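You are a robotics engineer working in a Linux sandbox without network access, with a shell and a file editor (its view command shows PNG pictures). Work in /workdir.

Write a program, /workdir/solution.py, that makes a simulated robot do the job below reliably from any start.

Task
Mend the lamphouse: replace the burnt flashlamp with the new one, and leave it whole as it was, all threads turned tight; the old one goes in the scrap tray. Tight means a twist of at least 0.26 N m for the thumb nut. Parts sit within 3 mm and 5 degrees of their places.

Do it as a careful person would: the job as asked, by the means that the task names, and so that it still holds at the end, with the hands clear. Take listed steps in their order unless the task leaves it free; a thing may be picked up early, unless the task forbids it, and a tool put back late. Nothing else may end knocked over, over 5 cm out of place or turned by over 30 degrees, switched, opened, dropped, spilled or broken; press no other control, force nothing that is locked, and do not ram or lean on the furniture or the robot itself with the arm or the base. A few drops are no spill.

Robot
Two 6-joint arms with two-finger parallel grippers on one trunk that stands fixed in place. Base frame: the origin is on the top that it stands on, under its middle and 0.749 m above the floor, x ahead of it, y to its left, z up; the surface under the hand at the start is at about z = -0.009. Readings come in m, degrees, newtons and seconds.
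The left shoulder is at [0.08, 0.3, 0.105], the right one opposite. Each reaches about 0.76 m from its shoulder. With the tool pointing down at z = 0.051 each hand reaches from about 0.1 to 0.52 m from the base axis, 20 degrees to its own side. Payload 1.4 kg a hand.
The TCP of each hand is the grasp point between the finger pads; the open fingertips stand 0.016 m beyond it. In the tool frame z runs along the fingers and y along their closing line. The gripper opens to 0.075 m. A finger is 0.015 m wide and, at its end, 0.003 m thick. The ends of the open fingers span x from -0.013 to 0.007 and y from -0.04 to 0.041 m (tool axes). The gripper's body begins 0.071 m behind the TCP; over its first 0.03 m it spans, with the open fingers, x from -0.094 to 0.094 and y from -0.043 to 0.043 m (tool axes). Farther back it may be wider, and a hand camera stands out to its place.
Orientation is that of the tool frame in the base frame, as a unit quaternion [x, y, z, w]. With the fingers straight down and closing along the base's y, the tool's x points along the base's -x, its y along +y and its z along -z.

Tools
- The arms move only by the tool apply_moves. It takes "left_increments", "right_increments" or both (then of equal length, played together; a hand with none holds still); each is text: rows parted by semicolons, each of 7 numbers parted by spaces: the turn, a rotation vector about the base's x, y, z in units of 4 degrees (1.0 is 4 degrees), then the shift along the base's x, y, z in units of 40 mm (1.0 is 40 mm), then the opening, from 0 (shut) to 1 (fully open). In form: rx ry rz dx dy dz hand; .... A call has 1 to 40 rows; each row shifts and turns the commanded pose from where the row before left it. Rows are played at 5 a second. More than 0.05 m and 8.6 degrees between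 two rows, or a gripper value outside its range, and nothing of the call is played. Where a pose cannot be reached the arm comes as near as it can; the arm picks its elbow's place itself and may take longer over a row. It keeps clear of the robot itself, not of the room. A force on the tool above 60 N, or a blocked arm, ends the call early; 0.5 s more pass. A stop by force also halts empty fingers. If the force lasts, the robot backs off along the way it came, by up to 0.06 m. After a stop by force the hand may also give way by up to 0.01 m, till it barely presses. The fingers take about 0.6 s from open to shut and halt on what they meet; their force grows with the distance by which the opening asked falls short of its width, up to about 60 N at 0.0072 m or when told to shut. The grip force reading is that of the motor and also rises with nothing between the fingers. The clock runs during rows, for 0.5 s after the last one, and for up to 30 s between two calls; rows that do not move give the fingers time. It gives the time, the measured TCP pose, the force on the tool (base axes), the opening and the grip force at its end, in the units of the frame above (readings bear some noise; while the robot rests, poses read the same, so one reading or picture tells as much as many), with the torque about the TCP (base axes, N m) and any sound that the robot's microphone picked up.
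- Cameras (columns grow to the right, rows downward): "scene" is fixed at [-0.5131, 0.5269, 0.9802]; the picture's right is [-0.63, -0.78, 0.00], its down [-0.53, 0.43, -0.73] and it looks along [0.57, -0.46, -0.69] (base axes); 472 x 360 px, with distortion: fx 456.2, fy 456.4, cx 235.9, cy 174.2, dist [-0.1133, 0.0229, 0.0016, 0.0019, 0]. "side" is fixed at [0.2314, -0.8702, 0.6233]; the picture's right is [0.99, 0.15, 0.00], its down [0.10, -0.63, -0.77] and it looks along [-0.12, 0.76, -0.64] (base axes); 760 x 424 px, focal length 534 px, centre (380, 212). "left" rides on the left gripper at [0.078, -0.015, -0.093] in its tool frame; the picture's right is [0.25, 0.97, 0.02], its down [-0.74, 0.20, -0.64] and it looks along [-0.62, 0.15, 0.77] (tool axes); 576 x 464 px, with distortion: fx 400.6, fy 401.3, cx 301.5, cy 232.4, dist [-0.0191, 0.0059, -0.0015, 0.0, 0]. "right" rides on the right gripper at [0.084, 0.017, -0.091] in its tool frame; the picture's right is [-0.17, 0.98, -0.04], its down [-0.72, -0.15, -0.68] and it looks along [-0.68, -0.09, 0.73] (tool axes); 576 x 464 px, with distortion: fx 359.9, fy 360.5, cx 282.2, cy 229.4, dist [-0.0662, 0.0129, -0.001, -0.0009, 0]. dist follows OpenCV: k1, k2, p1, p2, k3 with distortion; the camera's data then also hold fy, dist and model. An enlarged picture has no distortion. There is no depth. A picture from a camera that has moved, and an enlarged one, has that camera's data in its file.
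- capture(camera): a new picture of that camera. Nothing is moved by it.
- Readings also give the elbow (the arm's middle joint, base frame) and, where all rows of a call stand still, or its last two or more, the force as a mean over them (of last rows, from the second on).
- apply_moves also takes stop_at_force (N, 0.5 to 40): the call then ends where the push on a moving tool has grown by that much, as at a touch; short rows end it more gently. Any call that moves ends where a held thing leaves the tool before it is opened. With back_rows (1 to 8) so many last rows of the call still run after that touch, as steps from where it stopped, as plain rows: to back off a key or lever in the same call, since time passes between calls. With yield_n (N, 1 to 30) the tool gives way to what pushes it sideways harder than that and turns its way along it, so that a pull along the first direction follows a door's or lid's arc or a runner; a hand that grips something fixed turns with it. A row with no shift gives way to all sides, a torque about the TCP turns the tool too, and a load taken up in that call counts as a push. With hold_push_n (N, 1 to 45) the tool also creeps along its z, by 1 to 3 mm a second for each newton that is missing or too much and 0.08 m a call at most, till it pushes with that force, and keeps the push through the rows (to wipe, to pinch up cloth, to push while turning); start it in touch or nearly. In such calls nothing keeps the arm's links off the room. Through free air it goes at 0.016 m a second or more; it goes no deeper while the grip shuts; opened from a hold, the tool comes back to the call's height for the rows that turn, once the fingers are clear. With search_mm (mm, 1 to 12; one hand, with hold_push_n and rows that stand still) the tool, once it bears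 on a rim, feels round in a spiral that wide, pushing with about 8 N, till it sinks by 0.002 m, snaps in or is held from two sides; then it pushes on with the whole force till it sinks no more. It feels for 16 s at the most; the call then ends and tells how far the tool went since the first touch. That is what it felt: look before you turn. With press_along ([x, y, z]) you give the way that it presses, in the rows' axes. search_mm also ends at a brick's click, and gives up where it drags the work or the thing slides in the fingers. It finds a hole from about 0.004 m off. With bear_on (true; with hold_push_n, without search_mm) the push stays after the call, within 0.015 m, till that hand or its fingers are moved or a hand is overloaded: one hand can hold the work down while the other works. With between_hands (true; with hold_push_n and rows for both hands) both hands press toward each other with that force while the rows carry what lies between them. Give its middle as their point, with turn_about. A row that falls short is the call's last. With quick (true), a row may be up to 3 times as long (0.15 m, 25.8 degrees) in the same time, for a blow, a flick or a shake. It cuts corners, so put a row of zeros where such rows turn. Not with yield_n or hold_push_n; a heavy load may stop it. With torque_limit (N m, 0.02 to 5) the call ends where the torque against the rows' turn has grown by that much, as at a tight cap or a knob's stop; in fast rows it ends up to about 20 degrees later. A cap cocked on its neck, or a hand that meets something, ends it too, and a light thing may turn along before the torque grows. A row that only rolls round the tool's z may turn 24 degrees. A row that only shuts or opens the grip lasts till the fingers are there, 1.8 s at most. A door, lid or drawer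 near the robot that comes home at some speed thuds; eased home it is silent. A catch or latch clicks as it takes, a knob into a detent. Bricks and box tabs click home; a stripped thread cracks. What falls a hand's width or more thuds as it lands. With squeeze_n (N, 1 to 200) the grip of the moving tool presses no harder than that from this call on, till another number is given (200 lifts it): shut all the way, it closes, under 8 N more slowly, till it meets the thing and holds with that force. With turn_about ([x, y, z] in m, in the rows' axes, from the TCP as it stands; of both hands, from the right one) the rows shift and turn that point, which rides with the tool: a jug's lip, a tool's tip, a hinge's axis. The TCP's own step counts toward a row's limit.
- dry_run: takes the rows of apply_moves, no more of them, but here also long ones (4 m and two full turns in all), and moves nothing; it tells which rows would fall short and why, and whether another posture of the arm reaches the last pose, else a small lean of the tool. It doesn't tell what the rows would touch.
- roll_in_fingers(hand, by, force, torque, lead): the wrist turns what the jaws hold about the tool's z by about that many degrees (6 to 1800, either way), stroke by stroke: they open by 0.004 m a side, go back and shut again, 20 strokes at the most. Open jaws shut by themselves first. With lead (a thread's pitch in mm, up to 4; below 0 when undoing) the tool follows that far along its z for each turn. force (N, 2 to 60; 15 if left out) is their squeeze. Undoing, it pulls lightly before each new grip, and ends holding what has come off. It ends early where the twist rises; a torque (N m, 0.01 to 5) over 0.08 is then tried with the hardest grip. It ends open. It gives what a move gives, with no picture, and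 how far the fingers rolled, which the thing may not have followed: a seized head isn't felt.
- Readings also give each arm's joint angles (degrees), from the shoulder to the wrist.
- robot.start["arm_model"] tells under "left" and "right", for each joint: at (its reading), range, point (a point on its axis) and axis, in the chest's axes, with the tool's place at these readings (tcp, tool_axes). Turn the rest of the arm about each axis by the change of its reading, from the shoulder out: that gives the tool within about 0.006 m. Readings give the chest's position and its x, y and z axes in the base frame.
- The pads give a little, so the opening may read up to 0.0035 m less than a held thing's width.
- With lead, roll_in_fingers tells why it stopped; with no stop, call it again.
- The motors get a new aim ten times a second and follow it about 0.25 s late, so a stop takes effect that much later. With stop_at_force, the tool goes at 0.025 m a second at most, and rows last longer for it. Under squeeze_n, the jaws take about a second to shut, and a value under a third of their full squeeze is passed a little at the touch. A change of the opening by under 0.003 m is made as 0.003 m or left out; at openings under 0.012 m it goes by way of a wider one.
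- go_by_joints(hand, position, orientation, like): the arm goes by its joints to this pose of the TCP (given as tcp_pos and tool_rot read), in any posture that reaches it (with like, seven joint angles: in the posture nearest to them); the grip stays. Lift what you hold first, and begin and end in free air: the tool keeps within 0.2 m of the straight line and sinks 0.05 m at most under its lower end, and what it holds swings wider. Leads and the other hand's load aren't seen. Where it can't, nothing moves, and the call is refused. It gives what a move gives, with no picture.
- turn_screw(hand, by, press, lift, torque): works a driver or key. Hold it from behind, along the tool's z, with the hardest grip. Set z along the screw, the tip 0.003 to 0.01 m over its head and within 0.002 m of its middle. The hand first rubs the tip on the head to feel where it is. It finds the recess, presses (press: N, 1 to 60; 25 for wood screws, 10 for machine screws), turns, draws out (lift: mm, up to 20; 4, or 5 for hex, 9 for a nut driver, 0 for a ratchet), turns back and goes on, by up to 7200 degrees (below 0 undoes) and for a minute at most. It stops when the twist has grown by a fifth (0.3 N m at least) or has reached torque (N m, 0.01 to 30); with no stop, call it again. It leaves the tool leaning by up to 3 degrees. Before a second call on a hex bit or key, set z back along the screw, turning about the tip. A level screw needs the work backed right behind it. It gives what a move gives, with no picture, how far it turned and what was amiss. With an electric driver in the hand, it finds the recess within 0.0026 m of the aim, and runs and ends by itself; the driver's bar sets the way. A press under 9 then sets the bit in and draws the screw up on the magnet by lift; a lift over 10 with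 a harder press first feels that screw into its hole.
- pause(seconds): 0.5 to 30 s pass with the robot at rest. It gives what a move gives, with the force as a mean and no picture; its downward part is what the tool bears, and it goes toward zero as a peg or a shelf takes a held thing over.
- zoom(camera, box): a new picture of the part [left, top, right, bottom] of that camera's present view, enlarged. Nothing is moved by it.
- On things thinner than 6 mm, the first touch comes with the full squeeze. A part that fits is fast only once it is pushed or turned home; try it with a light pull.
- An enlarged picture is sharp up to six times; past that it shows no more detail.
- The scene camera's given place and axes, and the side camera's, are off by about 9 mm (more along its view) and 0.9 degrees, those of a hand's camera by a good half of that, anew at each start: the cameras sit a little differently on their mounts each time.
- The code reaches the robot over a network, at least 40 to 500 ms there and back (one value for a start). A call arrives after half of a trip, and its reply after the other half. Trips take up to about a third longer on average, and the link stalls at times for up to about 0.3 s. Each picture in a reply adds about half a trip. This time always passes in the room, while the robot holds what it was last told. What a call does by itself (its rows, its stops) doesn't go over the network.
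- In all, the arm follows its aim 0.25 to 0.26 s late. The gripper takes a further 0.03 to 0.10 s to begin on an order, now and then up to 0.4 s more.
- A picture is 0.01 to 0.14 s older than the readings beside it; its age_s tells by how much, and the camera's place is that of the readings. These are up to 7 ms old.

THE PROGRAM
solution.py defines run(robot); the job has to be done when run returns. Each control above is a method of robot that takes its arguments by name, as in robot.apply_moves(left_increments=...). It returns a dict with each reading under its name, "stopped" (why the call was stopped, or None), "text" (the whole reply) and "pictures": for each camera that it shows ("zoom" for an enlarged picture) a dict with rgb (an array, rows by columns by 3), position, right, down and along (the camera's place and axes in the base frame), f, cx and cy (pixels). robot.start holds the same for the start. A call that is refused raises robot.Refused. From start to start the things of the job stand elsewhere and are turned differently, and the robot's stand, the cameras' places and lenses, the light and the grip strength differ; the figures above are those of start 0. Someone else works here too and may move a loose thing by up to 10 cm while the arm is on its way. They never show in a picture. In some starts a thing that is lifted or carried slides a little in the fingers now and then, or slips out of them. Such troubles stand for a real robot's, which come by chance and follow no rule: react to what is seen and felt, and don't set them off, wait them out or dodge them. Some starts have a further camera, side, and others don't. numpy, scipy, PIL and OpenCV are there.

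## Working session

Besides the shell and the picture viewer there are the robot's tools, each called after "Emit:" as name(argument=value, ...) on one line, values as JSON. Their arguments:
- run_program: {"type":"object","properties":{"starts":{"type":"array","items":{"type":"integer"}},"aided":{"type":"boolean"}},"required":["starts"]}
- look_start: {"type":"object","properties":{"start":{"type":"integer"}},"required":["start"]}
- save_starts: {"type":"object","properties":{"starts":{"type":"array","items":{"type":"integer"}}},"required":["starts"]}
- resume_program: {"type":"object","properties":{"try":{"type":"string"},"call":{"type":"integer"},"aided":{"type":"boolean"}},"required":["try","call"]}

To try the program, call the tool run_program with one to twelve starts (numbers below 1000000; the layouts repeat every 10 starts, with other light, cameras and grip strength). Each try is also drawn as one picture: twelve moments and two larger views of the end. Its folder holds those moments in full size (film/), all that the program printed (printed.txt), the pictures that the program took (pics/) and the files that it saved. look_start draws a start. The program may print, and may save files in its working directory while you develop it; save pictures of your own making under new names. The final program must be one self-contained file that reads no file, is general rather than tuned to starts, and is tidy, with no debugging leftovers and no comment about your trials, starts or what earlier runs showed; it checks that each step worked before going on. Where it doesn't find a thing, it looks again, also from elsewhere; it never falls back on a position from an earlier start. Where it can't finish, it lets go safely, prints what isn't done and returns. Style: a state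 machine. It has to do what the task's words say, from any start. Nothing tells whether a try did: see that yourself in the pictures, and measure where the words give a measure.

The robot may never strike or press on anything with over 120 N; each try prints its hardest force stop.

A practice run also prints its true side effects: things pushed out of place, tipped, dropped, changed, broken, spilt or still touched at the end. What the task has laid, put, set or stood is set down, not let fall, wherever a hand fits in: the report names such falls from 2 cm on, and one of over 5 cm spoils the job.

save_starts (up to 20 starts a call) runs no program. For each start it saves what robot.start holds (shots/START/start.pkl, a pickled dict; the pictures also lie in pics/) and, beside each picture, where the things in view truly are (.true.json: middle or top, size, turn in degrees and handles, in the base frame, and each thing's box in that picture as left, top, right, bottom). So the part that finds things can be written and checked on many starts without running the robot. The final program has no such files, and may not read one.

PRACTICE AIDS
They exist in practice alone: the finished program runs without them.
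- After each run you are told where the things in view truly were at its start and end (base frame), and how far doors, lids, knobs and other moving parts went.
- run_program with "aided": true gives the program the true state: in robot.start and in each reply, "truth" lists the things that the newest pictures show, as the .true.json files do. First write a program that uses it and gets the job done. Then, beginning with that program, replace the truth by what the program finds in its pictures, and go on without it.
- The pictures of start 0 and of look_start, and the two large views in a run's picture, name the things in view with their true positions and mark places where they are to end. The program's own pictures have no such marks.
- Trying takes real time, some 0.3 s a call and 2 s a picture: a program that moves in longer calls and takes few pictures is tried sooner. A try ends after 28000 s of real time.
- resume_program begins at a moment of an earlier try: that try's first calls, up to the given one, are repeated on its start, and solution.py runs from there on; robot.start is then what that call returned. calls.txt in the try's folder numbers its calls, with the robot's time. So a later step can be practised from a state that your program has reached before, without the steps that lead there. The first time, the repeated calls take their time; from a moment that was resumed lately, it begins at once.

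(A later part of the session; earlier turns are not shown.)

```bash
cd /workdir && cat src/70_eyes.py src/90_job.py
```

```text
# ----------------------------------------------------------------------------- finding and watching things

OVERVIEW = np.array([42, -15, 76, 85, 90, 0]) * DEG
SPARSE = np.s_[35:-25:8, 35:-35:8]
ANYWHERE = spread((60, 60, 0.2), (0.1, 0.1, 10))


class Eyes:
    """Finds things, and keeps what is believed of them true to the pictures."""

    def __init__(self, room):
        self.room, self.belief = room, room.belief
        self.bare = np.zeros(CHART.shape[:2], bool)
        self.vantages = {arm: [] for arm in room.arms}
        self.acquainted = []

    def match(self, picture, camera, things, within=0.05):
        return self.belief.match(picture, camera, things, self.room.screens(things), within)

    def fit(self, picture, camera, thing, least=0.55):
        """Fits a thing's pile, allowing for more and more movement. Gives the accepted match, or None."""
        lowest, before, best = thing.lowest(), (self.belief.x, self.belief.P), None
        for slip, toll in ((0.1, 0), (3, 0.15), (10, 0.3)):
            if lowest is self.room.tray:
                self.belief.loosen(lowest.size, [0.004 * slip, 0.004 * slip, 0])
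            if lowest.parent is self.belief:
                lowest.doubt((slip, slip, 0), (0, 0, 0.6 * slip))
            else:
                lowest.doubt((2 * slip, 0.1, slip), (0.3, 2 * slip, 0.2))
            match = self.match(picture, camera, self.room.pile(thing))
            self.belief.x, self.belief.P = before
            if match.good(least) and (best is None or match.beats(best, toll)):
                best = match
            if match.good(0.75) and match.surprise < 4:
                break
        if best:
            best.accept()
        return best

    def look(self, arm, thing=None, around=None):
        """Looks from where the hand is at its load and at a thing. Tells whether that was seen."""
        picture, match = arm.camera.shoot(around), None
        for each in [each for each in (arm.held, thing) if each]:
            match = self.fit(picture, arm.camera, each)
        return bool(match) and match.share(thing or arm.held) > 0.45

    def glance(self, arm):
        """Looks at all that stands in view, and notes where the table is bare."""
        view = View(self.room, arm.camera)
        for thing in (self.room.body, self.room.cradle, self.room.tray, self.room.leaflet):
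            if thing.parent:
                match = self.match(view.picture, arm.camera, self.room.pile(thing))
                if match.good(0.65) and match.merit() > 4:
                    match.accept()
        self.bare |= view.bare()

    def measure_fingers(self, arm):
        """Learns from the fingers' outlines how the camera sits on the hand."""
        for gap in (0, OPEN):
            arm.grip(gap)
            match = self.match(arm.camera.shoot(), arm.camera, [arm])
            if match.good(0.5):
                match.accept()

    def overview(self):
        """Raises both hands above everything, and takes pictures from there and from the room."""
        for arm in self.room.arms:
            if self.room.leaflet.parent:
                self.room.go(arm, OVERVIEW)
            else:
                risen = np.concatenate([arm.q[:1], OVERVIEW[1:]])
                arm.follow(np.vstack([self.room.stretch(arm, arm.q, risen), self.room.stretch(arm, risen, OVERVIEW)]))
        return [View(self.room, owner.camera) for owner in (*self.room.arms, self.room)]

    def take_vantage(self, arm, points, weights=1.0):
        """Takes a hand to a new place from where its camera sees these points well."""
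        self.room.make_way(arm)
        postures = self.room.postures[arm]
        postures = postures[arm.read_pose(postures)[:, 2, 3] > 0.135]
        camera = arm.camera.pose(q=postures)
        local = apply(inv(camera), points)
        pixels = arm.camera.lens.project(local)
        seen = arm.camera.lens.shows(pixels, 25) & (local[..., 2] > 0.05)
        seen[seen] = ~self.room.blind_spots(arm)[tuple(pixels[seen].astype(int).T[::-1])]
        worth = seen * weights * (0.3 + ramp(norm(local), 0.6, 0.2))
        worth /= worth.sum(1).max() + 1e-9
        cost = 0.5 * norm((postures - arm.q) * JOINT_EFFORT)
        for earlier in self.vantages[arm][-3:]:
            cost += 0.6 * ramp(norm(offset(earlier, camera) * (1, 1, 1, 0.1, 0.1, 0.1)), 0.16, 0)
        some = np.argsort(cost - worth.sum(1))[:200]
        some = some[self.room.clearance(arm, postures[some]) > (0.02 if self.vantages[arm] else 0.03)][:30]
        if not len(some):
            raise Trouble(f"the {arm.name} has no place to look from")
        for k in some:
            screens = [(thing.solid, inv(camera[k]) @ thing.placed()) for thing in self.room.known([arm.held])]
            worth[k] *= first_hit(screens, unit(local[k]))[0] > norm(local[k]) - 0.04
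        best = some[np.argmin(cost[some] - worth[some].sum(1))]
        self.room.go(arm, postures[best])
        self.vantages[arm].append(camera[best])

    def inspect(self, arm, thing):
        """Looks at a thing from near by, and from a second place if need be."""
        for _ in range(2):
            self.take_vantage(arm, thing.rim(0.04))
            if self.look(arm, thing):
                self.glance(arm)
                return True
        return False

    def acquaint(self, arm):
        """Learns an arm's errors by looking at the lamphouse from several sides."""
        if arm not in self.acquainted:
            for _ in range(3):
                if not self.inspect(arm, self.room.body):
                    self.find(self.room.body)
            self.acquainted.append(arm)

    def spot(self, views, thing, wrong=()):
        """Puts a thing where the pictures show it best. Gives the view that does, or None."""
        before, pile, best = (self.belief.x, self.belief.P), self.room.pile(thing), None
        for score, guess, view in [(*guess, view) for view in views for guess in view.guesses(thing)]:
            thing.put(self.belief, guess, ANYWHERE)
            if all(norm((guess - T)[:2, 3]) > 0.03 for T in wrong) and not self.room.overlaps(thing):
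                match = self.match(view.picture, view.camera, pile, within=0.018)
                if match.good(0.35) and (best is None or score + match.share() > best[0]):
                    best = score + match.share(), guess, match, view
            self.belief.x, self.belief.P = before
        thing.parent = self.belief if best else None
        if best:
            _, thing.base, match, view = best
            match.accept()
            return view
        return None

    def nearest_arm(self, point):
        return min(self.room.arms, key=lambda arm: norm(point - arm.base) + (0.2 if arm.held else 0))

    def find(self, thing):
        """Seeks a thing on the table, most of all around where it was, till a close look confirms it."""
        places = apply(self.belief.pose(), CHART[SPARSE].reshape(-1, 3))
        if thing.parent is None:
            unseen = (1.1 - self.bare[SPARSE].ravel()) * np.exp(-((places[:, 0] - 0.2) / 0.12) ** 2)
            unseen *= np.min([other.distance(places) for other in self.room.known()], 0) > 0.02
        else:
            unseen = 0.02 + np.exp(-(norm((places - thing.pose()[:3, 3])[:, :2]) / 0.12) ** 2)
            thing.heading = bearing(thing.pose()[:, 0])
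        wrong = []
        for attempt in range(8):
            thing.parent = None
            if attempt == 2:
                views = self.overview()
            else:
                arm = self.nearest_arm(places[np.argmax((cdist(places, places) < 0.15) @ unseen)])
                self.take_vantage(arm, places, unseen)
                views = [View(self.room, arm.camera), View(self.room, self.room.camera, places[unseen > unseen.mean()])]
                unseen *= 1 - 0.8 * views[0].chart(0.01)[1][SPARSE].ravel()
            if self.spot(views, thing, wrong):
                if self.inspect(self.nearest_arm(thing.pose()[:3, 3]), thing):
                    return
                wrong.append(thing.base)
        thing.parent = None
        raise Trouble(f"the {thing.name} is nowhere to be seen")

    def survey(self):
        """Finds the leaflet, the lamphouse, the tray and the cradle."""
        room = self.room
        if not room.body.parent:
            for arm in room.arms:
                self.measure_fingers(arm)
            views = self.overview()
            for thing in (room.leaflet, room.body, room.tray, room.cradle):
                thing.parent = None
                first = self.spot(views, thing)
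                for view in [view for view in views if first and view is not first]:
                    match = self.match(view.picture, view.camera, room.pile(thing))
                    if match.good(0.6) and match.merit() > 4:
                        match.accept()
            for view in views:
                self.bare |= view.bare()
        for thing in (room.body, room.tray, room.cradle):
            if not (thing.parent and self.inspect(self.nearest_arm(thing.pose()[:3, 3]), thing)):
                self.find(thing)


# ----------------------------------------------------------------------------- the job

class Job:
    """The state machine. A state does one step, checks it and names the next state."""

    TRIES = 5
    STATES = [
        ("find the things", lambda job, room: job.survey()),
        ("loosen the first thumb nut", lambda job, room: job.loosen(room.nuts[0])),
        ("loosen the second thumb nut", lambda job, room: job.loosen(room.nuts[1])),
        ("take off the second thumb nut", lambda job, room: job.take_off(room.nuts[1])),
        ("take off the first thumb nut", lambda job, room: job.take_off(room.nuts[0])),
        ("lift off the clamp plate", lambda job, room: job.lift_off(room.plate)),
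        ("lift off the reflector hood", lambda job, room: job.lift_off(room.hood)),
        ("lay the burnt flashlamp in the scrap tray", lambda job, room: job.scrap()),
        ("fit the new flashlamp", lambda job, room: job.fit(room.new_lamp)),
        ("fit the reflector hood", lambda job, room: job.fit(room.hood)),
        ("fit the clamp plate", lambda job, room: job.fit(room.plate)),
        ("screw on the first thumb nut", lambda job, room: job.screw_on(room.nuts[0])),
        ("screw on the second thumb nut", lambda job, room: job.screw_on(room.nuts[1])),
        ("draw the second thumb nut snug", lambda job, room: job.tighten(room.nuts[1], SNUG)),
        ("tighten the first thumb nut", lambda job, room: job.tighten(room.nuts[0], TIGHT)),
        ("tighten the second thumb nut", lambda job, room: job.tighten(room.nuts[1], TIGHT)),
        ("try both thumb nuts again", lambda job, room: job.try_nuts()),
        ("look the work over", lambda job, room: job.look_over()),
        ("take the hands away", lambda job, room: job.withdraw()),
    ]

    def __init__(self, robot):
        self.robot, self.room = robot, Room(robot)
        self.eyes = Eyes(self.room)
        self.hands = Hands(self.room, self.eyes)
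        self.state, self.failures = 0, 0

    def survey(self):
        room = self.room
        for part in (room.old_lamp, room.hood, room.plate):
            part.put(room.body, part.seat, IN_SEAT)
        for nut in room.nuts:
            nut.put(room.body, raised(nut.seat, 0.0004 - THREAD), spread((0.1, 0.1, 0.8), 0.2))
        room.new_lamp.put(room.cradle, pose(CRADLE_Z * EZ), spread((1.5, 0.7, 0.3), (0.2, 0.2, 0.8)))
        self.eyes.survey()
        for part in (room.plate, room.hood):
            self.hands.book(part)

    def spanner(self, nut):
        """A hand for twisting a nut hard; the other one helps if the lamphouse has proved to slide."""
        spanner, (first, second) = Spanner(self.hands, nut), self.room.nuts
        return spanner.braced(second if nut is first else first) if self.room.slippery else spanner.alone()

    def loosen(self, nut):
        spanner = self.spanner(nut)
        spanner.loosen()
        spanner.let_go()

    def take_off(self, nut):
        if nut.parent is self.room.body:
            Spanner(self.hands, nut).alone().undo()
        self.lift_off(nut)

    def lift_off(self, part):
        if part.parent is not self.room.belief:
            self.hands.bring(part, self.room.belief, *self.hands.parking(part))

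    def scrap(self):
        if self.room.old_lamp.parent is not self.room.tray:
            along, askew, end = combinations([-0.008, 0, 0.008], np.arange(-20, 21, 10) * DEG, [0, np.pi])
            self.hands.bring(self.room.old_lamp, self.room.tray, flat(np.outer(along, EX) + TRAY_Z * EZ, askew + end),
                             40 * np.abs(along) + np.abs(askew))

    def seated(self, part):
        """Whether a part is believed to lie in its place, which for a nut is anywhere on its thread."""
        if part.parent is not self.room.body:
            return False
        miss = np.abs(offset(self.room.body.spot(part.seat @ part.turns), part.pose())).min(0)
        if part in self.room.nuts:
            return (miss < spread((2, 2, 7.5), (5, 5, 180))).all()
        return (miss < spread(2.9, (180 if part is self.room.new_lamp else 4, 2.3, 3))).all()

    def fit(self, part):
        if not self.seated(part):
            self.hands.bring(part, self.room.body, part.seat @ part.turns)
        if not self.seated(part):
            raise Trouble(f"the {part.name} doesn't sit right")

    def screw_on(self, nut):
        """Leaves a nut a little short of the clamp plate, which one tight nut would tip over the hood's end."""
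        self.fit(nut)
        spanner = Spanner(self.hands, nut).alone()
        spanner.run_down(0.0013)
        if spanner.height() > 0.003:
            spanner.undo()
            raise Trouble(f"the {nut.name} doesn't take the thread")
        spanner.let_go()

    def tighten(self, nut, twist):
        """Tells how far the nut had to be turned."""
        spanner = self.spanner(nut)
        turned = spanner.draw_to(twist)
        if spanner.let_go() > 0.002:
            raise Trouble(f"the {nut.name} doesn't bear on the clamp plate")
        return turned

    def try_nuts(self):
        """Goes from nut to nut till they give no more, since tightening the one can ease the other."""
        for count, nut in enumerate(3 * self.room.nuts):
            if self.tighten(nut, TIGHT) < 28 * DEG and count:
                return
        raise Trouble("the thumb nuts keep giving")

    def look_over(self):
        for part in (self.room.old_lamp, self.room.plate):
            self.hands.refind(self.eyes.nearest_arm(part.pose()[:3, 3]), part)
        for part in (self.room.plate, *self.room.nuts):
            if not self.seated(part):
                raise Trouble(f"the {part.name} doesn't sit right")

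    def withdraw(self):
        for arm in self.room.arms:
            self.room.rest(arm)

    def recover(self):
        """Takes the hands up, and finds again what has got lost. After a second failure, it empties the hands."""
        self.room.bracing = None
        for arm in self.room.arms:
            if arm.held and not self.hands.holding(arm, arm.held):
                self.hands.seek(arm)
            else:
                self.hands.back_off(arm)
            if arm.held and self.failures > 1:
                self.hands.set_aside(arm)
        for thing in self.room.things:
            if thing.parent is None and thing.mark:
                self.eyes.find(thing)

    def attempt(self, name, action):
        """Tells whether an action went well."""
        try:
            action()
            return True
        except (Trouble, self.robot.Refused) as trouble:
            print(f"While trying to {name}: {trouble}.")
            self.hands.mishaps.append((self.room.working, self.room.working.q))
            return False

    def step(self):
        name, action = self.STATES[self.state]
        ready = not self.failures or self.attempt("get ready again", self.recover)
        if ready and self.attempt(name, lambda: action(self, self.room)):
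            self.state, self.failures = self.state + 1, 0
        else:
            self.failures += 1

    def give_up(self):
        for name, action in (("free the hands", self.recover), ("take the hands away", self.withdraw)):
            any(self.attempt(name, action) for _ in range(2))
        print("Not done: " + "; ".join(name for name, _ in self.STATES[self.state:-1]) + ".")

    def run(self):
        while self.state < len(self.STATES) and self.failures < self.TRIES:
            self.step()
        if self.failures:
            self.give_up()
        else:
            print("The lamphouse is mended.")


def run(robot):
    Job(robot).run()
```

```bash
cd /workdir && cat src/80_hands.py
```

```text
# ----------------------------------------------------------------------------- taking and placing parts

LAST_RESORT = 30
IN_SEAT = spread((0.7, 0.5, 0.2), (0.2, 0.2, 0.5))


class Hands:
    """Chooses grips, and takes parts from one place to another. It shuns the postures of earlier mishaps."""

    def __init__(self, room, eyes):
        self.room, self.eyes, self.belief = room, eyes, room.belief
        self.plots = {}
        self.mishaps = []

    def use(self, arm):
        self.room.make_way(arm)
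        self.eyes.acquaint(arm)

    # Choosing

    def holds(self, part, leans=None):
        """Costs and poses in the tool's frame at which a part can be held, with one end in the camera's view."""
        floor = self.belief.pose()[2, 3] + (0.003 if part.parent is self.room.tray else 0) - part.pose()[2, 3]
        ahead = 0.5 * max(part.solid.bounds()[1][0] * part.scale() - 0.048, 0)
        lean = np.array(leans or ([0, -8, 8, -16, 16, -24, 24, -32, 32] if ahead else [0])) * DEG
        tips = max(part.tips * part.scale(), floor + 0.0008) + 0.007 * np.abs(lean)
        tool = raised(pose(ahead * EX), tips) @ spin(EY, lean) @ spin(EX, np.pi) @ pose(-FINGERTIP * EZ)
        return 2 * np.abs(lean), inv(tool)

    def likenesses(self, part):
        """Costs and turns that leave a part as it lies. A lamp in pockets can be taken from aside, too."""
        pocketed = part in (self.room.old_lamp, self.room.new_lamp) and part.parent in (self.room.cradle, self.room.body)
        rolls = np.array([0, -8, 8, -16, 16] if pocketed else [0]) * DEG
        return np.repeat(3 * np.abs(rolls), len(part.turns)), np.vstack(part.turns @ spin(EX, rolls)[:, None])

    def strain(self, arm, part, hold, poses, on):
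        """How awkward it is to have a part at these poses on something; infinite where it can't be done."""
        tools = poses @ inv(hold)
        cost = np.full(len(tools), np.inf)
        reach = norm((tools[:, :3, 3] - arm.base)[:, :2])
        some = np.flatnonzero(reach < 0.62)
        if len(some):
            q = arm.solve(np.stack([tools[some], raised(tools[some], part.entry + 0.012)]))
            leeway = arm.leeway(q).min(0)
            some, q, leeway = some[leeway > 1.5 * DEG], q[:, leeway > 1.5 * DEG], leeway[leeway > 1.5 * DEG]
        if len(some):
            skip = [part, self.room.other(arm)] + ([] if on is self.belief else self.room.pile(on))
            load = apply(hold, part.solid.frame(0.03) * part.scale())
            clear = self.room.clearance(arm, q, part.opening(), load, skip, False, 0.018 * (on is self.belief)).min(0)
            cost[some] = np.where(clear > -0.002, ramp(leeway, 8 * DEG, 0) + 4 * ramp(clear, 0.025, -0.002) ** 2
                                  + 6 * ramp(reach[some], 0.28, 0.6) ** 2, np.inf)
            for which, posture in self.mishaps:
                cost[some] += 1.2 * (which is arm) * ramp(norm((q[0] - posture) * JOINT_EFFORT), 0.16, 0.06)
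        return cost

    def place_pose(self, on, base):
        return self.belief.pose() @ base if on is self.belief else on.spot(base)

    def reversal(self, part, turns, on, bases):
        """For each turn and base, the cost of putting the hood or the plate back the other way round."""
        one_way = on is self.room.body and part in (self.room.hood, self.room.plate)
        return LAST_RESORT * one_way * (np.outer((part.seat @ turns)[..., 0, 0], bases[:, 0, 0]) < 0)

    def plan(self, part, on, bases, costs, least=np.inf):
        """The best arm, turn of the part, hold and one of the bases to bring a part to; None if there is none."""
        best, (tolls, turns) = None, self.likenesses(part)
        costs = costs + self.reversal(part, turns, on, bases)
        for arm in self.room.arms:
            for cost, hold in zip(*self.holds(part)):
                cost = cost + tolls + (0 if arm in self.eyes.acquainted else 0.3)
                if cost.min() < least:
                    cost = cost + self.strain(arm, part, hold, part.pose() @ turns, part.parent)
                if cost.min() < least:
                    cost = cost[:, None] + costs + self.strain(arm, part, hold, self.place_pose(on, bases), on)
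                if cost.min() < least:
                    turn, base = np.unravel_index(cost.argmin(), cost.shape)
                    least, best = cost.min(), (arm, turns[turn], hold, bases[base])
        return best

    def parking(self, part):
        """Poses on the bare table where a part has room, and their costs."""
        free = ndimage.binary_closing(self.eyes.bare, iterations=2)
        points = apply(self.belief.pose(), CHART[free] + 0.004 * EZ)
        apart = [thing.distance(points) - 0.012 * (thing is self.room.stand)
                 for thing in self.room.known([part]) if thing.parent is self.belief]
        apart += [other.solid.distance(apply(inv(self.belief.pose() @ base), points) / other.scale())
                  for other, base in self.plots.items() if other is not part and other.parent is self.room.body]
        free[free] = np.min(apart, 0) > 0.011
        space = ndimage.distance_transform_edt(free) * CELL
        high = part.solid.bounds()[1] * part.scale()
        cells = np.argwhere(space > high[1])
        if not len(cells):
            raise Trouble(f"the table has no room for the {part.name}")
        cells, yaws = self.belief.random.choice(cells, 30000), self.belief.random.uniform(0, TURN, 30000)
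        spine = np.linspace(-1, 1, 15)[:, None, None] * (high[0] - 0.7 * high[1]) * rot(np.outer(yaws, EZ))[:, :2, 0]
        spare = ndimage.map_coordinates(space, (cells + spine / CELL).T, order=1).min(1) - high[1]
        some = np.flatnonzero(spare > 0)[:400]
        if not len(some):
            raise Trouble(f"the table has no room for the {part.name}")
        bases = flat(CHART[tuple(cells[some].T)] + part.lift(), yaws[some])
        return bases, 2 * norm((bases - part.pose())[:, :2, 3]) + 0.8 * ramp(spare[some], 0.02, 0)

    def book(self, part):
        """Keeps a place on the table free for a part."""
        plan = self.plan(part, self.belief, *self.parking(part))
        if plan:
            self.plots[part] = plan[3]

    # Moving

    def approach(self, arm, target, thing):
        """Takes the hand high over a pose at a thing, and makes sure that the thing is still there."""
        T = target()
        top = max([each.rim()[:, 2].max() for each in self.room.pile(thing)]) if thing else -np.inf
        height = max(top + FINGERTIP + 0.02 - T[2, 3], 0.035)
        over = arm.upward(T, height)[-1]
        self.room.go(arm, over)
        self.check_hold(arm)
        seen = not thing or self.eyes.look(arm, thing) or self.eyes.look(arm, thing, thing.rim())
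        if not seen:
            self.refind(arm, thing)
        if norm((target() - T)[:2, 3]) > 0.015 or abs(offset(T, target())[5]) > 8 * DEG:
            raise Trouble("the aim has moved")
        if not seen:
            self.room.make_way(arm)
            self.room.go(arm, over)

    def refind(self, arm, thing):
        if not self.eyes.inspect(arm, thing):
            lowest = thing.lowest()
            self.eyes.find(thing if lowest is not thing and self.eyes.inspect(arm, lowest) else lowest)

    @staticmethod
    def holding(arm, part):
        return -0.0045 < arm.gap - part.width * part.scale() < 0.004

    def check_hold(self, arm):
        if arm.held and not self.holding(arm, arm.held):
            raise Trouble(f"the {arm.held.name} has slipped")

    def seek(self, arm):
        """Finds a part that has left the fingers: where it came from or was to go, or else on the table."""
        part, lost = arm.held, arm.held.pose()
        fallen = flat(lost[:3, 3] * (1, 1, 0) + part.lift(), bearing(lost[:, 0]))
        arm.held = None
        self.back_off(arm)
        for on, base in part.haunts[::-1] + [(self.belief, fallen)]:
            part.put(on, base, spread((4, 4, 2), (1, 2, 4)))
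            if norm((part.pose() - lost)[:2, 3]) < 0.04 and self.eyes.inspect(arm, part):
                return
        self.eyes.find(part)

    def straddle(self, arm, part, target):
        """Brings the open fingers to both sides of a part."""
        arm.asked = part.opening() + 0.012
        self.approach(arm, target, part)
        above = (part.solid.bounds()[1][2] - part.tips) * part.scale() + 0.004
        arm.asked = part.opening()
        arm.move(raised(target(), above))
        self.eyes.look(arm, part)
        arm.settle(raised(target(), above), within=2 * MM, tries=2)
        arm.steer(raised(target(), 0.004))
        self.eyes.look(arm, part)
        arm.settle(target(), within=0.6 * MM, tries=4)

    def clasp(self, arm, part):
        arm.grip(0, squeeze_n=part.squeeze)
        if not self.holding(arm, part):
            raise Trouble(f"the fingers didn't close on the {part.name}")

    def adopt(self, arm, part, turn, hold):
        """Believes from now on that a part, turned into its like, goes with the hand."""
        slid = offset(hold, inv(arm.pose()) @ part.pose() @ turn) * (1, 0, 1, 0, 1, 0)
        part.haunts, part.seat = [(part.parent, part.base)], part.seat @ spun_like(pose(), EZ, turn)
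        part.put(arm, hold @ nudge(slid), spread((1.5, 0.5, 1.5 * part.sway), (1.5, 2 * part.sway, 0.7)))
        arm.held = part

    def draw_up(self, arm, height, force):
        """Pulls straight up, with that force at most. Tells whether the hand rose."""
        start = arm.pose()
        for _ in range(25):
            risen, spare = arm.pose()[2, 3] - start[2, 3], force + arm.push()
            if risen > height:
                return True
            if spare < 1:
                break
            arm.steer(raised(start, risen + min(0.0015 * spare, 0.008)), free=False)
        arm.play([arm.q + arm.sag] * 2)
        return False

    def pick(self, arm, part, turn, hold):
        self.straddle(arm, part, lambda: part.pose() @ turn @ inv(hold))
        self.clasp(arm, part)
        guided = 0 if part.parent is self.belief else part.entry
        self.adopt(arm, part, turn, hold)
        free = arm.pose()[2, 3] + guided + 0.004
        for force in (12, 15, 18):
            if self.draw_up(arm, free - arm.pose()[2, 3], force):
                break
            self.wriggle(arm, -5)
        else:
            part.put(*part.haunts[0], spread(2, 2))
            self.release(arm, part)
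            raise Trouble(f"the {part.name} sticks")
        self.check_hold(arm)
        self.eyes.look(arm)

    @staticmethod
    def wriggle(arm, push, strength=1.0):
        """Presses down with that force, while it nudges the held part to all sides and twists it."""
        angles = np.arange(12) * TURN / 6
        leads = [arm.lead_for((strength * np.cos(angle), strength * np.sin(angle), -push),
                              (0, 0, 0.25 * strength * np.sin(1.5 * angle))) for angle in angles]
        arm.play(arm.q + arm.sag + np.array(leads + 2 * [arm.lead_for(-push * EZ)]))

    @staticmethod
    def touch_down(arm, target):
        """Lowers the hand toward a pose till it bears on something. Tells how far above the pose that is."""
        gliding = max(arm.push(), 1.0)
        for _ in range(25):
            above = arm.pose()[2, 3] - target[2, 3]
            if arm.push() > gliding + 3 or above < -0.008:
                break
            arm.steer(raised(target, above - 0.003), free=False)
        return arm.pose()[2, 3] - target[2, 3]

    def lay(self, arm, target):
        """Sets the held part down on something flat."""
        arm.move(raised(target(), 0.016))
        self.eyes.look(arm)
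        arm.steer(raised(target(), 0.01))
        if self.touch_down(arm, target()) > 0.0075:
            raise Trouble(f"the {arm.held.name} came down on something")

    def insert(self, arm, target):
        """Lowers the held part into its guides. Where it is caught, it tries again a little aside."""
        part, body = arm.held, self.room.body
        entry = part.entry * part.scale()
        arm.move(raised(target(), entry + 0.012))
        self.eyes.look(arm, body)
        for attempt in range(14):
            aside = pose(0.5 * MM * np.sqrt(max(attempt - 1, 0)) * rot(2.4 * attempt * EZ)[0])
            arm.steer(raised(aside @ target(), entry + 0.006))
            self.eyes.look(arm, body)
            self.eyes.look(arm, body, self.near_end(arm))
            for height in (0.004, 0.003, 0.002):
                arm.settle(raised(aside @ target(), entry + height), within=0.4 * MM, tries=2)
            above = self.touch_down(arm, aside @ target())
            for _ in range(3):
                if above > 0.002:
                    self.wriggle(arm, 2)
                    before, above = above, self.touch_down(arm, raised(arm.pose(), target()[2, 3] - arm.pose()[2, 3]))
                    if above > before - 0.002:
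                        break
            self.check_hold(arm)
            part.doubt((1, 0.1, 1.5 * part.sway), (1, 3 * part.sway, 0.3))
            self.eyes.look(arm, body)
            rim = part.rim()
            miss = rim - apply(target() @ inv(arm.pose()), rim)
            if miss[:, 2].max() < 0.0035 and norm(miss[:, :2]).max() < 0.0055:
                return
            arm.move(raised(target(), entry + 0.012), pace=0.005)
        raise Trouble(f"the {part.name} doesn't go into its place")

    @staticmethod
    def near_end(arm):
        """Points around the end of the held part that the camera sees best."""
        rim = arm.held.rim(0.005)
        ahead = apply(inv(arm.pose()), rim)[:, 0]
        rim = rim[ahead > min(ahead.max(), 0.06) - 0.03]
        return np.vstack([rim + 0.012 * way for way in (EX, -EX, EY, -EY, -2 * EZ)])

    def release(self, arm, part):
        """Takes the strain off, opens the fingers and draws them up."""
        arm.play([arm.q + arm.sag + arm.lead_for(-EZ)] * 2)
        width, T = arm.gap, arm.pose()
        arm.play([arm.q + arm.sag] * 3, [width + 0.004, part.opening(), part.opening()])
        arm.held = None
        arm.follow(arm.upward(T, 0.035))

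    def back_off(self, arm):
        """Takes a hand up from wherever a step has left it; an empty one opens first."""
        if not arm.held:
            arm.play([arm.q + arm.sag] * 2, min(arm.gap + 0.015, OPEN))
        if arm.pose()[2, 3] < 0.12:
            arm.follow(arm.upward(arm.pose(), min(0.135 - arm.pose()[2, 3], 0.05)))

    def place(self, arm, on, base):
        part = arm.held
        part.haunts.append((on, base))

        def target():
            return self.place_pose(on, base) @ inv(arm.hold())

        self.approach(arm, target, None if on is self.belief else on)
        if on is self.room.body:
            self.insert(arm, target)
            part.put(on, base, spread(1.5, (1, 1.5, 1.5)))
        else:
            self.lay(arm, target)
            part.put(on, base, spread((4, 4, 0.3 if on is self.belief else 3), (0.2, 0.2, 4)))
        self.release(arm, part)
        if not (self.eyes.look(arm, part) or self.eyes.inspect(arm, part)):
            self.refind(arm, part)
            raise Trouble(f"the {part.name} isn't where it was put")

    def deliver(self, arm, on, bases, costs):
        """Puts what a hand holds at one of these places. Tells whether it reaches any."""
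        costs = costs + self.reversal(arm.held, pose(), on, bases)
        costs = costs + self.strain(arm, arm.held, arm.hold(), self.place_pose(on, bases), on)
        if costs.min() < LAST_RESORT:
            self.place(arm, on, bases[costs.argmin()])
        return costs.min() < LAST_RESORT

    def set_aside(self, arm):
        if not self.deliver(arm, self.belief, *self.parking(arm.held)):
            raise Trouble(f"the {arm.name} reaches no place for the {arm.held.name}")

    def bring(self, part, on, bases, costs=0):
        """Takes a part to one of these places, by way of the table if no hand reaches both ends."""
        if part.parent in self.room.arms:
            if self.deliver(part.parent, on, bases, costs):
                return
            self.set_aside(part.parent)
        plan = self.plan(part, on, bases, costs, LAST_RESORT)
        if plan is None and on is not self.belief:
            stops, _ = self.parking(part)
            middle = (part.pose() + self.place_pose(on, bases[0]))[:2, 3] / 2
            self.bring(part, self.belief, stops, 12 * norm(stops[:, :2, 3] - middle))
            plan = self.plan(part, on, bases, costs)
        if plan is None:
            raise Trouble(f"no hand can bring the {part.name} there")
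        arm, turn, hold, base = plan
        self.use(arm)
        self.pick(arm, part, turn, hold)
        self.place(arm, on, base)
```

```bash
cd /workdir && cat src/85_spanner.py; cat dev/build.py
```

```text
# ----------------------------------------------------------------------------- turning a nut

# Twists in N m. TIGHT lies well over the 0.26 that are asked for, as the joints' friction blurs the readings.
SNUG = 0.18
TIGHT = 0.42
ANGLES = np.arange(0, 360, 5) * DEG


def best_stroke(costs, enough):
    """The worth, beginning and end of a long and easy stroke, given the cost of each of the ANGLES."""
    strokes = [(0, 0, 0)]
    for most in (1.0, 1.5, 2.2, 3.0, 4.5, 6.5, 9.0):
        for run, in ndimage.find_objects(ndimage.label(np.tile(costs, 2) < most)[0]):
            low, high = run.start * ANGLES[1], (run.stop - 1) * ANGLES[1]
            strokes.append((min(high - low, enough) / (2 + most), low, high))
    return max(strokes, key=lambda stroke: (round(stroke[0], 6), stroke[2] - stroke[1]))


class Spanner:
    """A hand at a nut that sits on its stud. It turns the nut in strokes; angles grow as it is undone.

    A lamphouse that would turn along is held by a helper, or else pressed down with ballast newtons."""

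    def __init__(self, hands, nut, lean=0):
        self.hands, self.room, self.nut = hands, hands.room, nut
        self.hold = hands.holds(nut, [lean])[1][0]
        self.costs = {arm: hands.strain(arm, nut, self.hold, nut.pose() @ spin(EZ, ANGLES), self.room.body)
                      for arm in self.room.arms}
        self.arm = self.low = self.high = self.angle = self.helper = None
        self.idle, self.ballast = [np.array([0.04, 0.11])], 0

    def alone(self):
        """Gives the work to the hand with the best stroke."""
        strokes = [(*best_stroke(self.costs[arm], 210 * DEG), arm) for arm in self.room.arms]
        _, self.low, self.high, self.arm = max(strokes, key=lambda stroke: stroke[0])
        if self.high - self.low < 24 * DEG:
            raise Trouble(f"no hand can turn the {self.nut.name}")
        return self

    def braced(self, other_nut):
        """Has one hand keep the lamphouse from turning, by the other nut, if there is a stroke beside it."""
        gap, tools, strokes = self.nut.opening() + 0.012, self.tool(ANGLES), []
        helpers = {Spanner(self.hands, other_nut, lean): 0.03 * abs(lean) for lean in (0, -20, 20)}
        for arm, mate in (self.room.arms, self.room.arms[::-1]):
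            mine, radii = arm.bulk(arm.solve(np.stack([tools, raised(tools, 0.04)])), gap)
            for helper, toll in helpers.items():
                for k in np.flatnonzero(np.isfinite(helper.costs[mate]))[::2]:
                    theirs, sizes = mate.bulk(mate.solve(helper.tool(ANGLES[k])), gap)
                    apart = (cdist(mine.reshape(-1, 3), theirs) - sizes).min(1).reshape(mine.shape[:3]) - radii
                    costs = self.costs[arm] + helper.costs[mate][k] + toll + 9 * ramp(apart.min((0, 2)), 0.06, 0.01) ** 2
                    strokes.append((*best_stroke(costs, 60 * DEG), arm, helper, ANGLES[k]))
        _, self.low, self.high, self.arm, helper, angle = max(strokes, key=lambda stroke: stroke[0], default=[0] * 6)
        if self.high - self.low < 24 * DEG:
            self.ballast = 15
            return self.alone()
        helper.arm = self.room.other(self.arm)
        self.hands.eyes.acquaint(self.arm)
        helper.reach(angle)
        self.helper, self.room.bracing = helper, helper.arm
        return self

    def tool(self, angle):
        return self.nut.pose() @ spin(EZ, angle) @ inv(self.hold)

    def aims(self, end, step):
        angles = np.linspace(self.angle, end, int(abs(end - self.angle) / step) + 2)
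        self.angle = end
        return self.arm.trace(self.tool(angles)) + self.arm.sag

    def height(self):
        """How far the nut stands above the clamp plate."""
        return (inv(self.room.body.pose()) @ self.nut.pose())[2, 3] / self.nut.scale() - NUT_Z

    def count(self, angle):
        """Believes that the nut has followed its thread for this angle."""
        self.nut.base = raised(self.nut.base, np.clip(PITCH * angle / TURN, -self.height(), THREAD - self.height()))
        self.nut.doubt((0, 0, 0.3 * abs(angle) / TURN), 0)

    def reach(self, angle):
        self.hands.use(self.arm)
        self.hands.straddle(self.arm, self.nut, lambda: self.tool(angle))
        self.angle = angle
        self.hands.clasp(self.arm, self.nut)

    def regrip(self, angle):
        """Opens the fingers, turns back to an angle and shuts them again."""
        arm = self.arm
        arm.play([arm.q + arm.sag], self.nut.opening())
        if arm.adrift:
            arm.reaim()
        arm.play(self.aims(angle, 22 * DEG), quick=True)
        if not self.hands.eyes.look(arm, self.nut) and not self.hands.eyes.look(arm, self.nut):
            raise Trouble(f"the {self.nut.name} isn't seen on its stud")
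        arm.settle(self.tool(angle), within=1.2 * MM, tries=2)
        self.hands.clasp(arm, self.nut)

    def wind_up(self, sense):
        """Sees to a grip from which the hand can turn that way, and tells how far it can."""
        start, end = (self.low, self.high)[::sense]
        if self.angle is None:
            self.reach(start)
        elif sense * (end - self.angle) < 4 * DEG or self.arm.adrift or not self.hands.holding(self.arm, self.nut):
            self.regrip(start)
        return abs(end - self.angle)

    def turn(self, by, push=0.0, **options):
        """Turns the nut while pressing it down with that force. Tells whether the turn was stopped."""
        start, aims = self.angle, self.aims(self.angle + by, 21 * DEG)
        aims = aims + self.arm.lead_for(-push * EZ, q=aims)
        stopped = self.arm.play(np.vstack([aims[1:], aims[-1]]), quick=True, **options)
        if stopped:
            middle = (self.low + self.high) / 2
            self.angle = middle + rotvec(self.arm.pose() @ inv(self.tool(middle)))[2]
        self.count(self.angle - start)
        return stopped

    def check_stand(self, before):
        """Looks whether the lamphouse has stood the twist."""
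        self.hands.eyes.look(self.arm, self.room.body)
        if abs(offset(before, self.room.body.pose())[5]) > (8 if self.helper else 2) * DEG:
            self.room.slippery = True
            raise Trouble(f"the lamphouse turns along with the {self.nut.name}")

    def loosen(self):
        self.wind_up(1)
        before = self.room.body.pose()
        for step in (8 * DEG, 12 * DEG, 20 * DEG):
            self.turn(min(self.wind_up(1), step), self.ballast)
            self.check_stand(before)

    def undo(self):
        """Turns the nut off its thread, and ends holding it above the stud."""
        arm, nut, pull = self.arm, self.nut, 7
        for _ in range(int(14 * TURN / (self.high - self.low))):
            self.turn(self.wind_up(1))
            if self.height() > THREAD - 0.0004 and self.hands.holding(arm, nut):
                on_stud, pull = arm.pose(), min(pull + 1.5 * (self.high - self.low) / TURN, 15)
                if self.hands.draw_up(arm, 0.004, pull):
                    nut.base = raised(nut.base, (arm.pose() - on_stud)[2, 3])
                    self.hands.adopt(arm, nut, spin(EZ, self.angle), self.hold)
                    nut.haunts = [(self.room.body, nut.seat)]
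                    self.hands.draw_up(arm, nut.entry + 0.002, pull + 3)
                    self.hands.check_hold(arm)
                    return
        raise Trouble(f"the {nut.name} doesn't come off")

    def torques(self):
        """The twist against tightening, as it is read and as the wrist's lag tells it."""
        return np.array([self.arm.twist, (Arm.STIFFNESS * (self.arm.q - self.arm.aim) * self.arm.axes[:, 2])[5]])

    def twist(self):
        """The twist beyond that of a nut that runs freely."""
        return np.mean(self.torques() - np.median(self.idle, 0))

    def run_down(self, height):
        """Runs the nut down its thread till it stands that high above the clamp plate, or meets resistance."""
        for _ in range(int(11 * TURN / (self.high - self.low))):
            stroke = self.wind_up(-1)
            by = np.clip((self.height() - height) / PITCH * TURN, 2 * DEG, stroke)
            if self.turn(-by, push=2, torque_limit=0.2) or self.height() < height + 0.0001:
                return

    def draw_to(self, wanted):
        """Turns the nut on in small steps till the twist is as wanted, or nearly so where things slip.

        Tells how far that was."""
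        twists, turned, before = [SNUG], 0, None
        while len(twists) < 100 and (np.array(twists) > 0.28).sum() < 30:
            bearing_down = max(twists[-2:]) > 0.1
            step = min(self.wind_up(-1), (5 if bearing_down else 12) * DEG)
            before = before if bearing_down and before is not None else self.room.body.pose()
            self.turn(-step, self.ballast * bearing_down)
            twists, turned = twists + [self.twist()], turned + step
            if twists[-1] > 0.14:
                self.check_stand(before)
            elif not bearing_down:
                self.idle.append(self.torques())
            enough = min(wanted, 0.36) if self.ballast or (np.array(twists) > 0.28).sum() > 12 else wanted
            if len(twists) > 2 and twists[-1] > enough and twists[-2] > enough - 0.1:
                return turned
        raise Trouble(f"the {self.nut.name} doesn't get tight")

    def let_go(self):
        """Takes the hands off, and tells how high the nut is seen to stand."""
        eyes = self.hands.eyes
        self.hands.release(self.arm, self.nut)
        self.nut.doubt((0, 0, 0.5), 0)
        seen = eyes.look(self.arm, self.nut)
        if self.helper:
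            self.room.rest(self.arm)
            self.room.bracing = None
            self.helper.let_go()
        if not (seen or eyes.inspect(self.arm, self.nut)):
            raise Trouble(f"the {self.nut.name} isn't seen on its stud")
        return self.height()


import sys,glob,zlib,base64,re,os,shutil
s=''.join(open(f).read() for f in sorted(glob.glob('/workdir/src/*.py')))
for f in sys.argv[1:]:
    if f.endswith('.pkl'): s+='\nBLOB=%r\nNCALL[0]=%s\n'%(base64.b64encode(zlib.compress(open(f,'rb').read())),re.search(r'state(\d+)',f).group(1))
    elif '=' in f: s+='\n'+f+'\n'
    else: s+='\n'+open(f).read()
open('/workdir/solution.py','w').write(s.rstrip()+'\n'); compile(s,'solution.py','exec')
n=max(int(d[:3]) for d in os.listdir('/workdir/runs'))+1
os.makedirs('/workdir/builds',exist_ok=True); shutil.copy('/workdir/solution.py',f'/workdir/builds/{n:03d}.py'); print('built for run',n)
```

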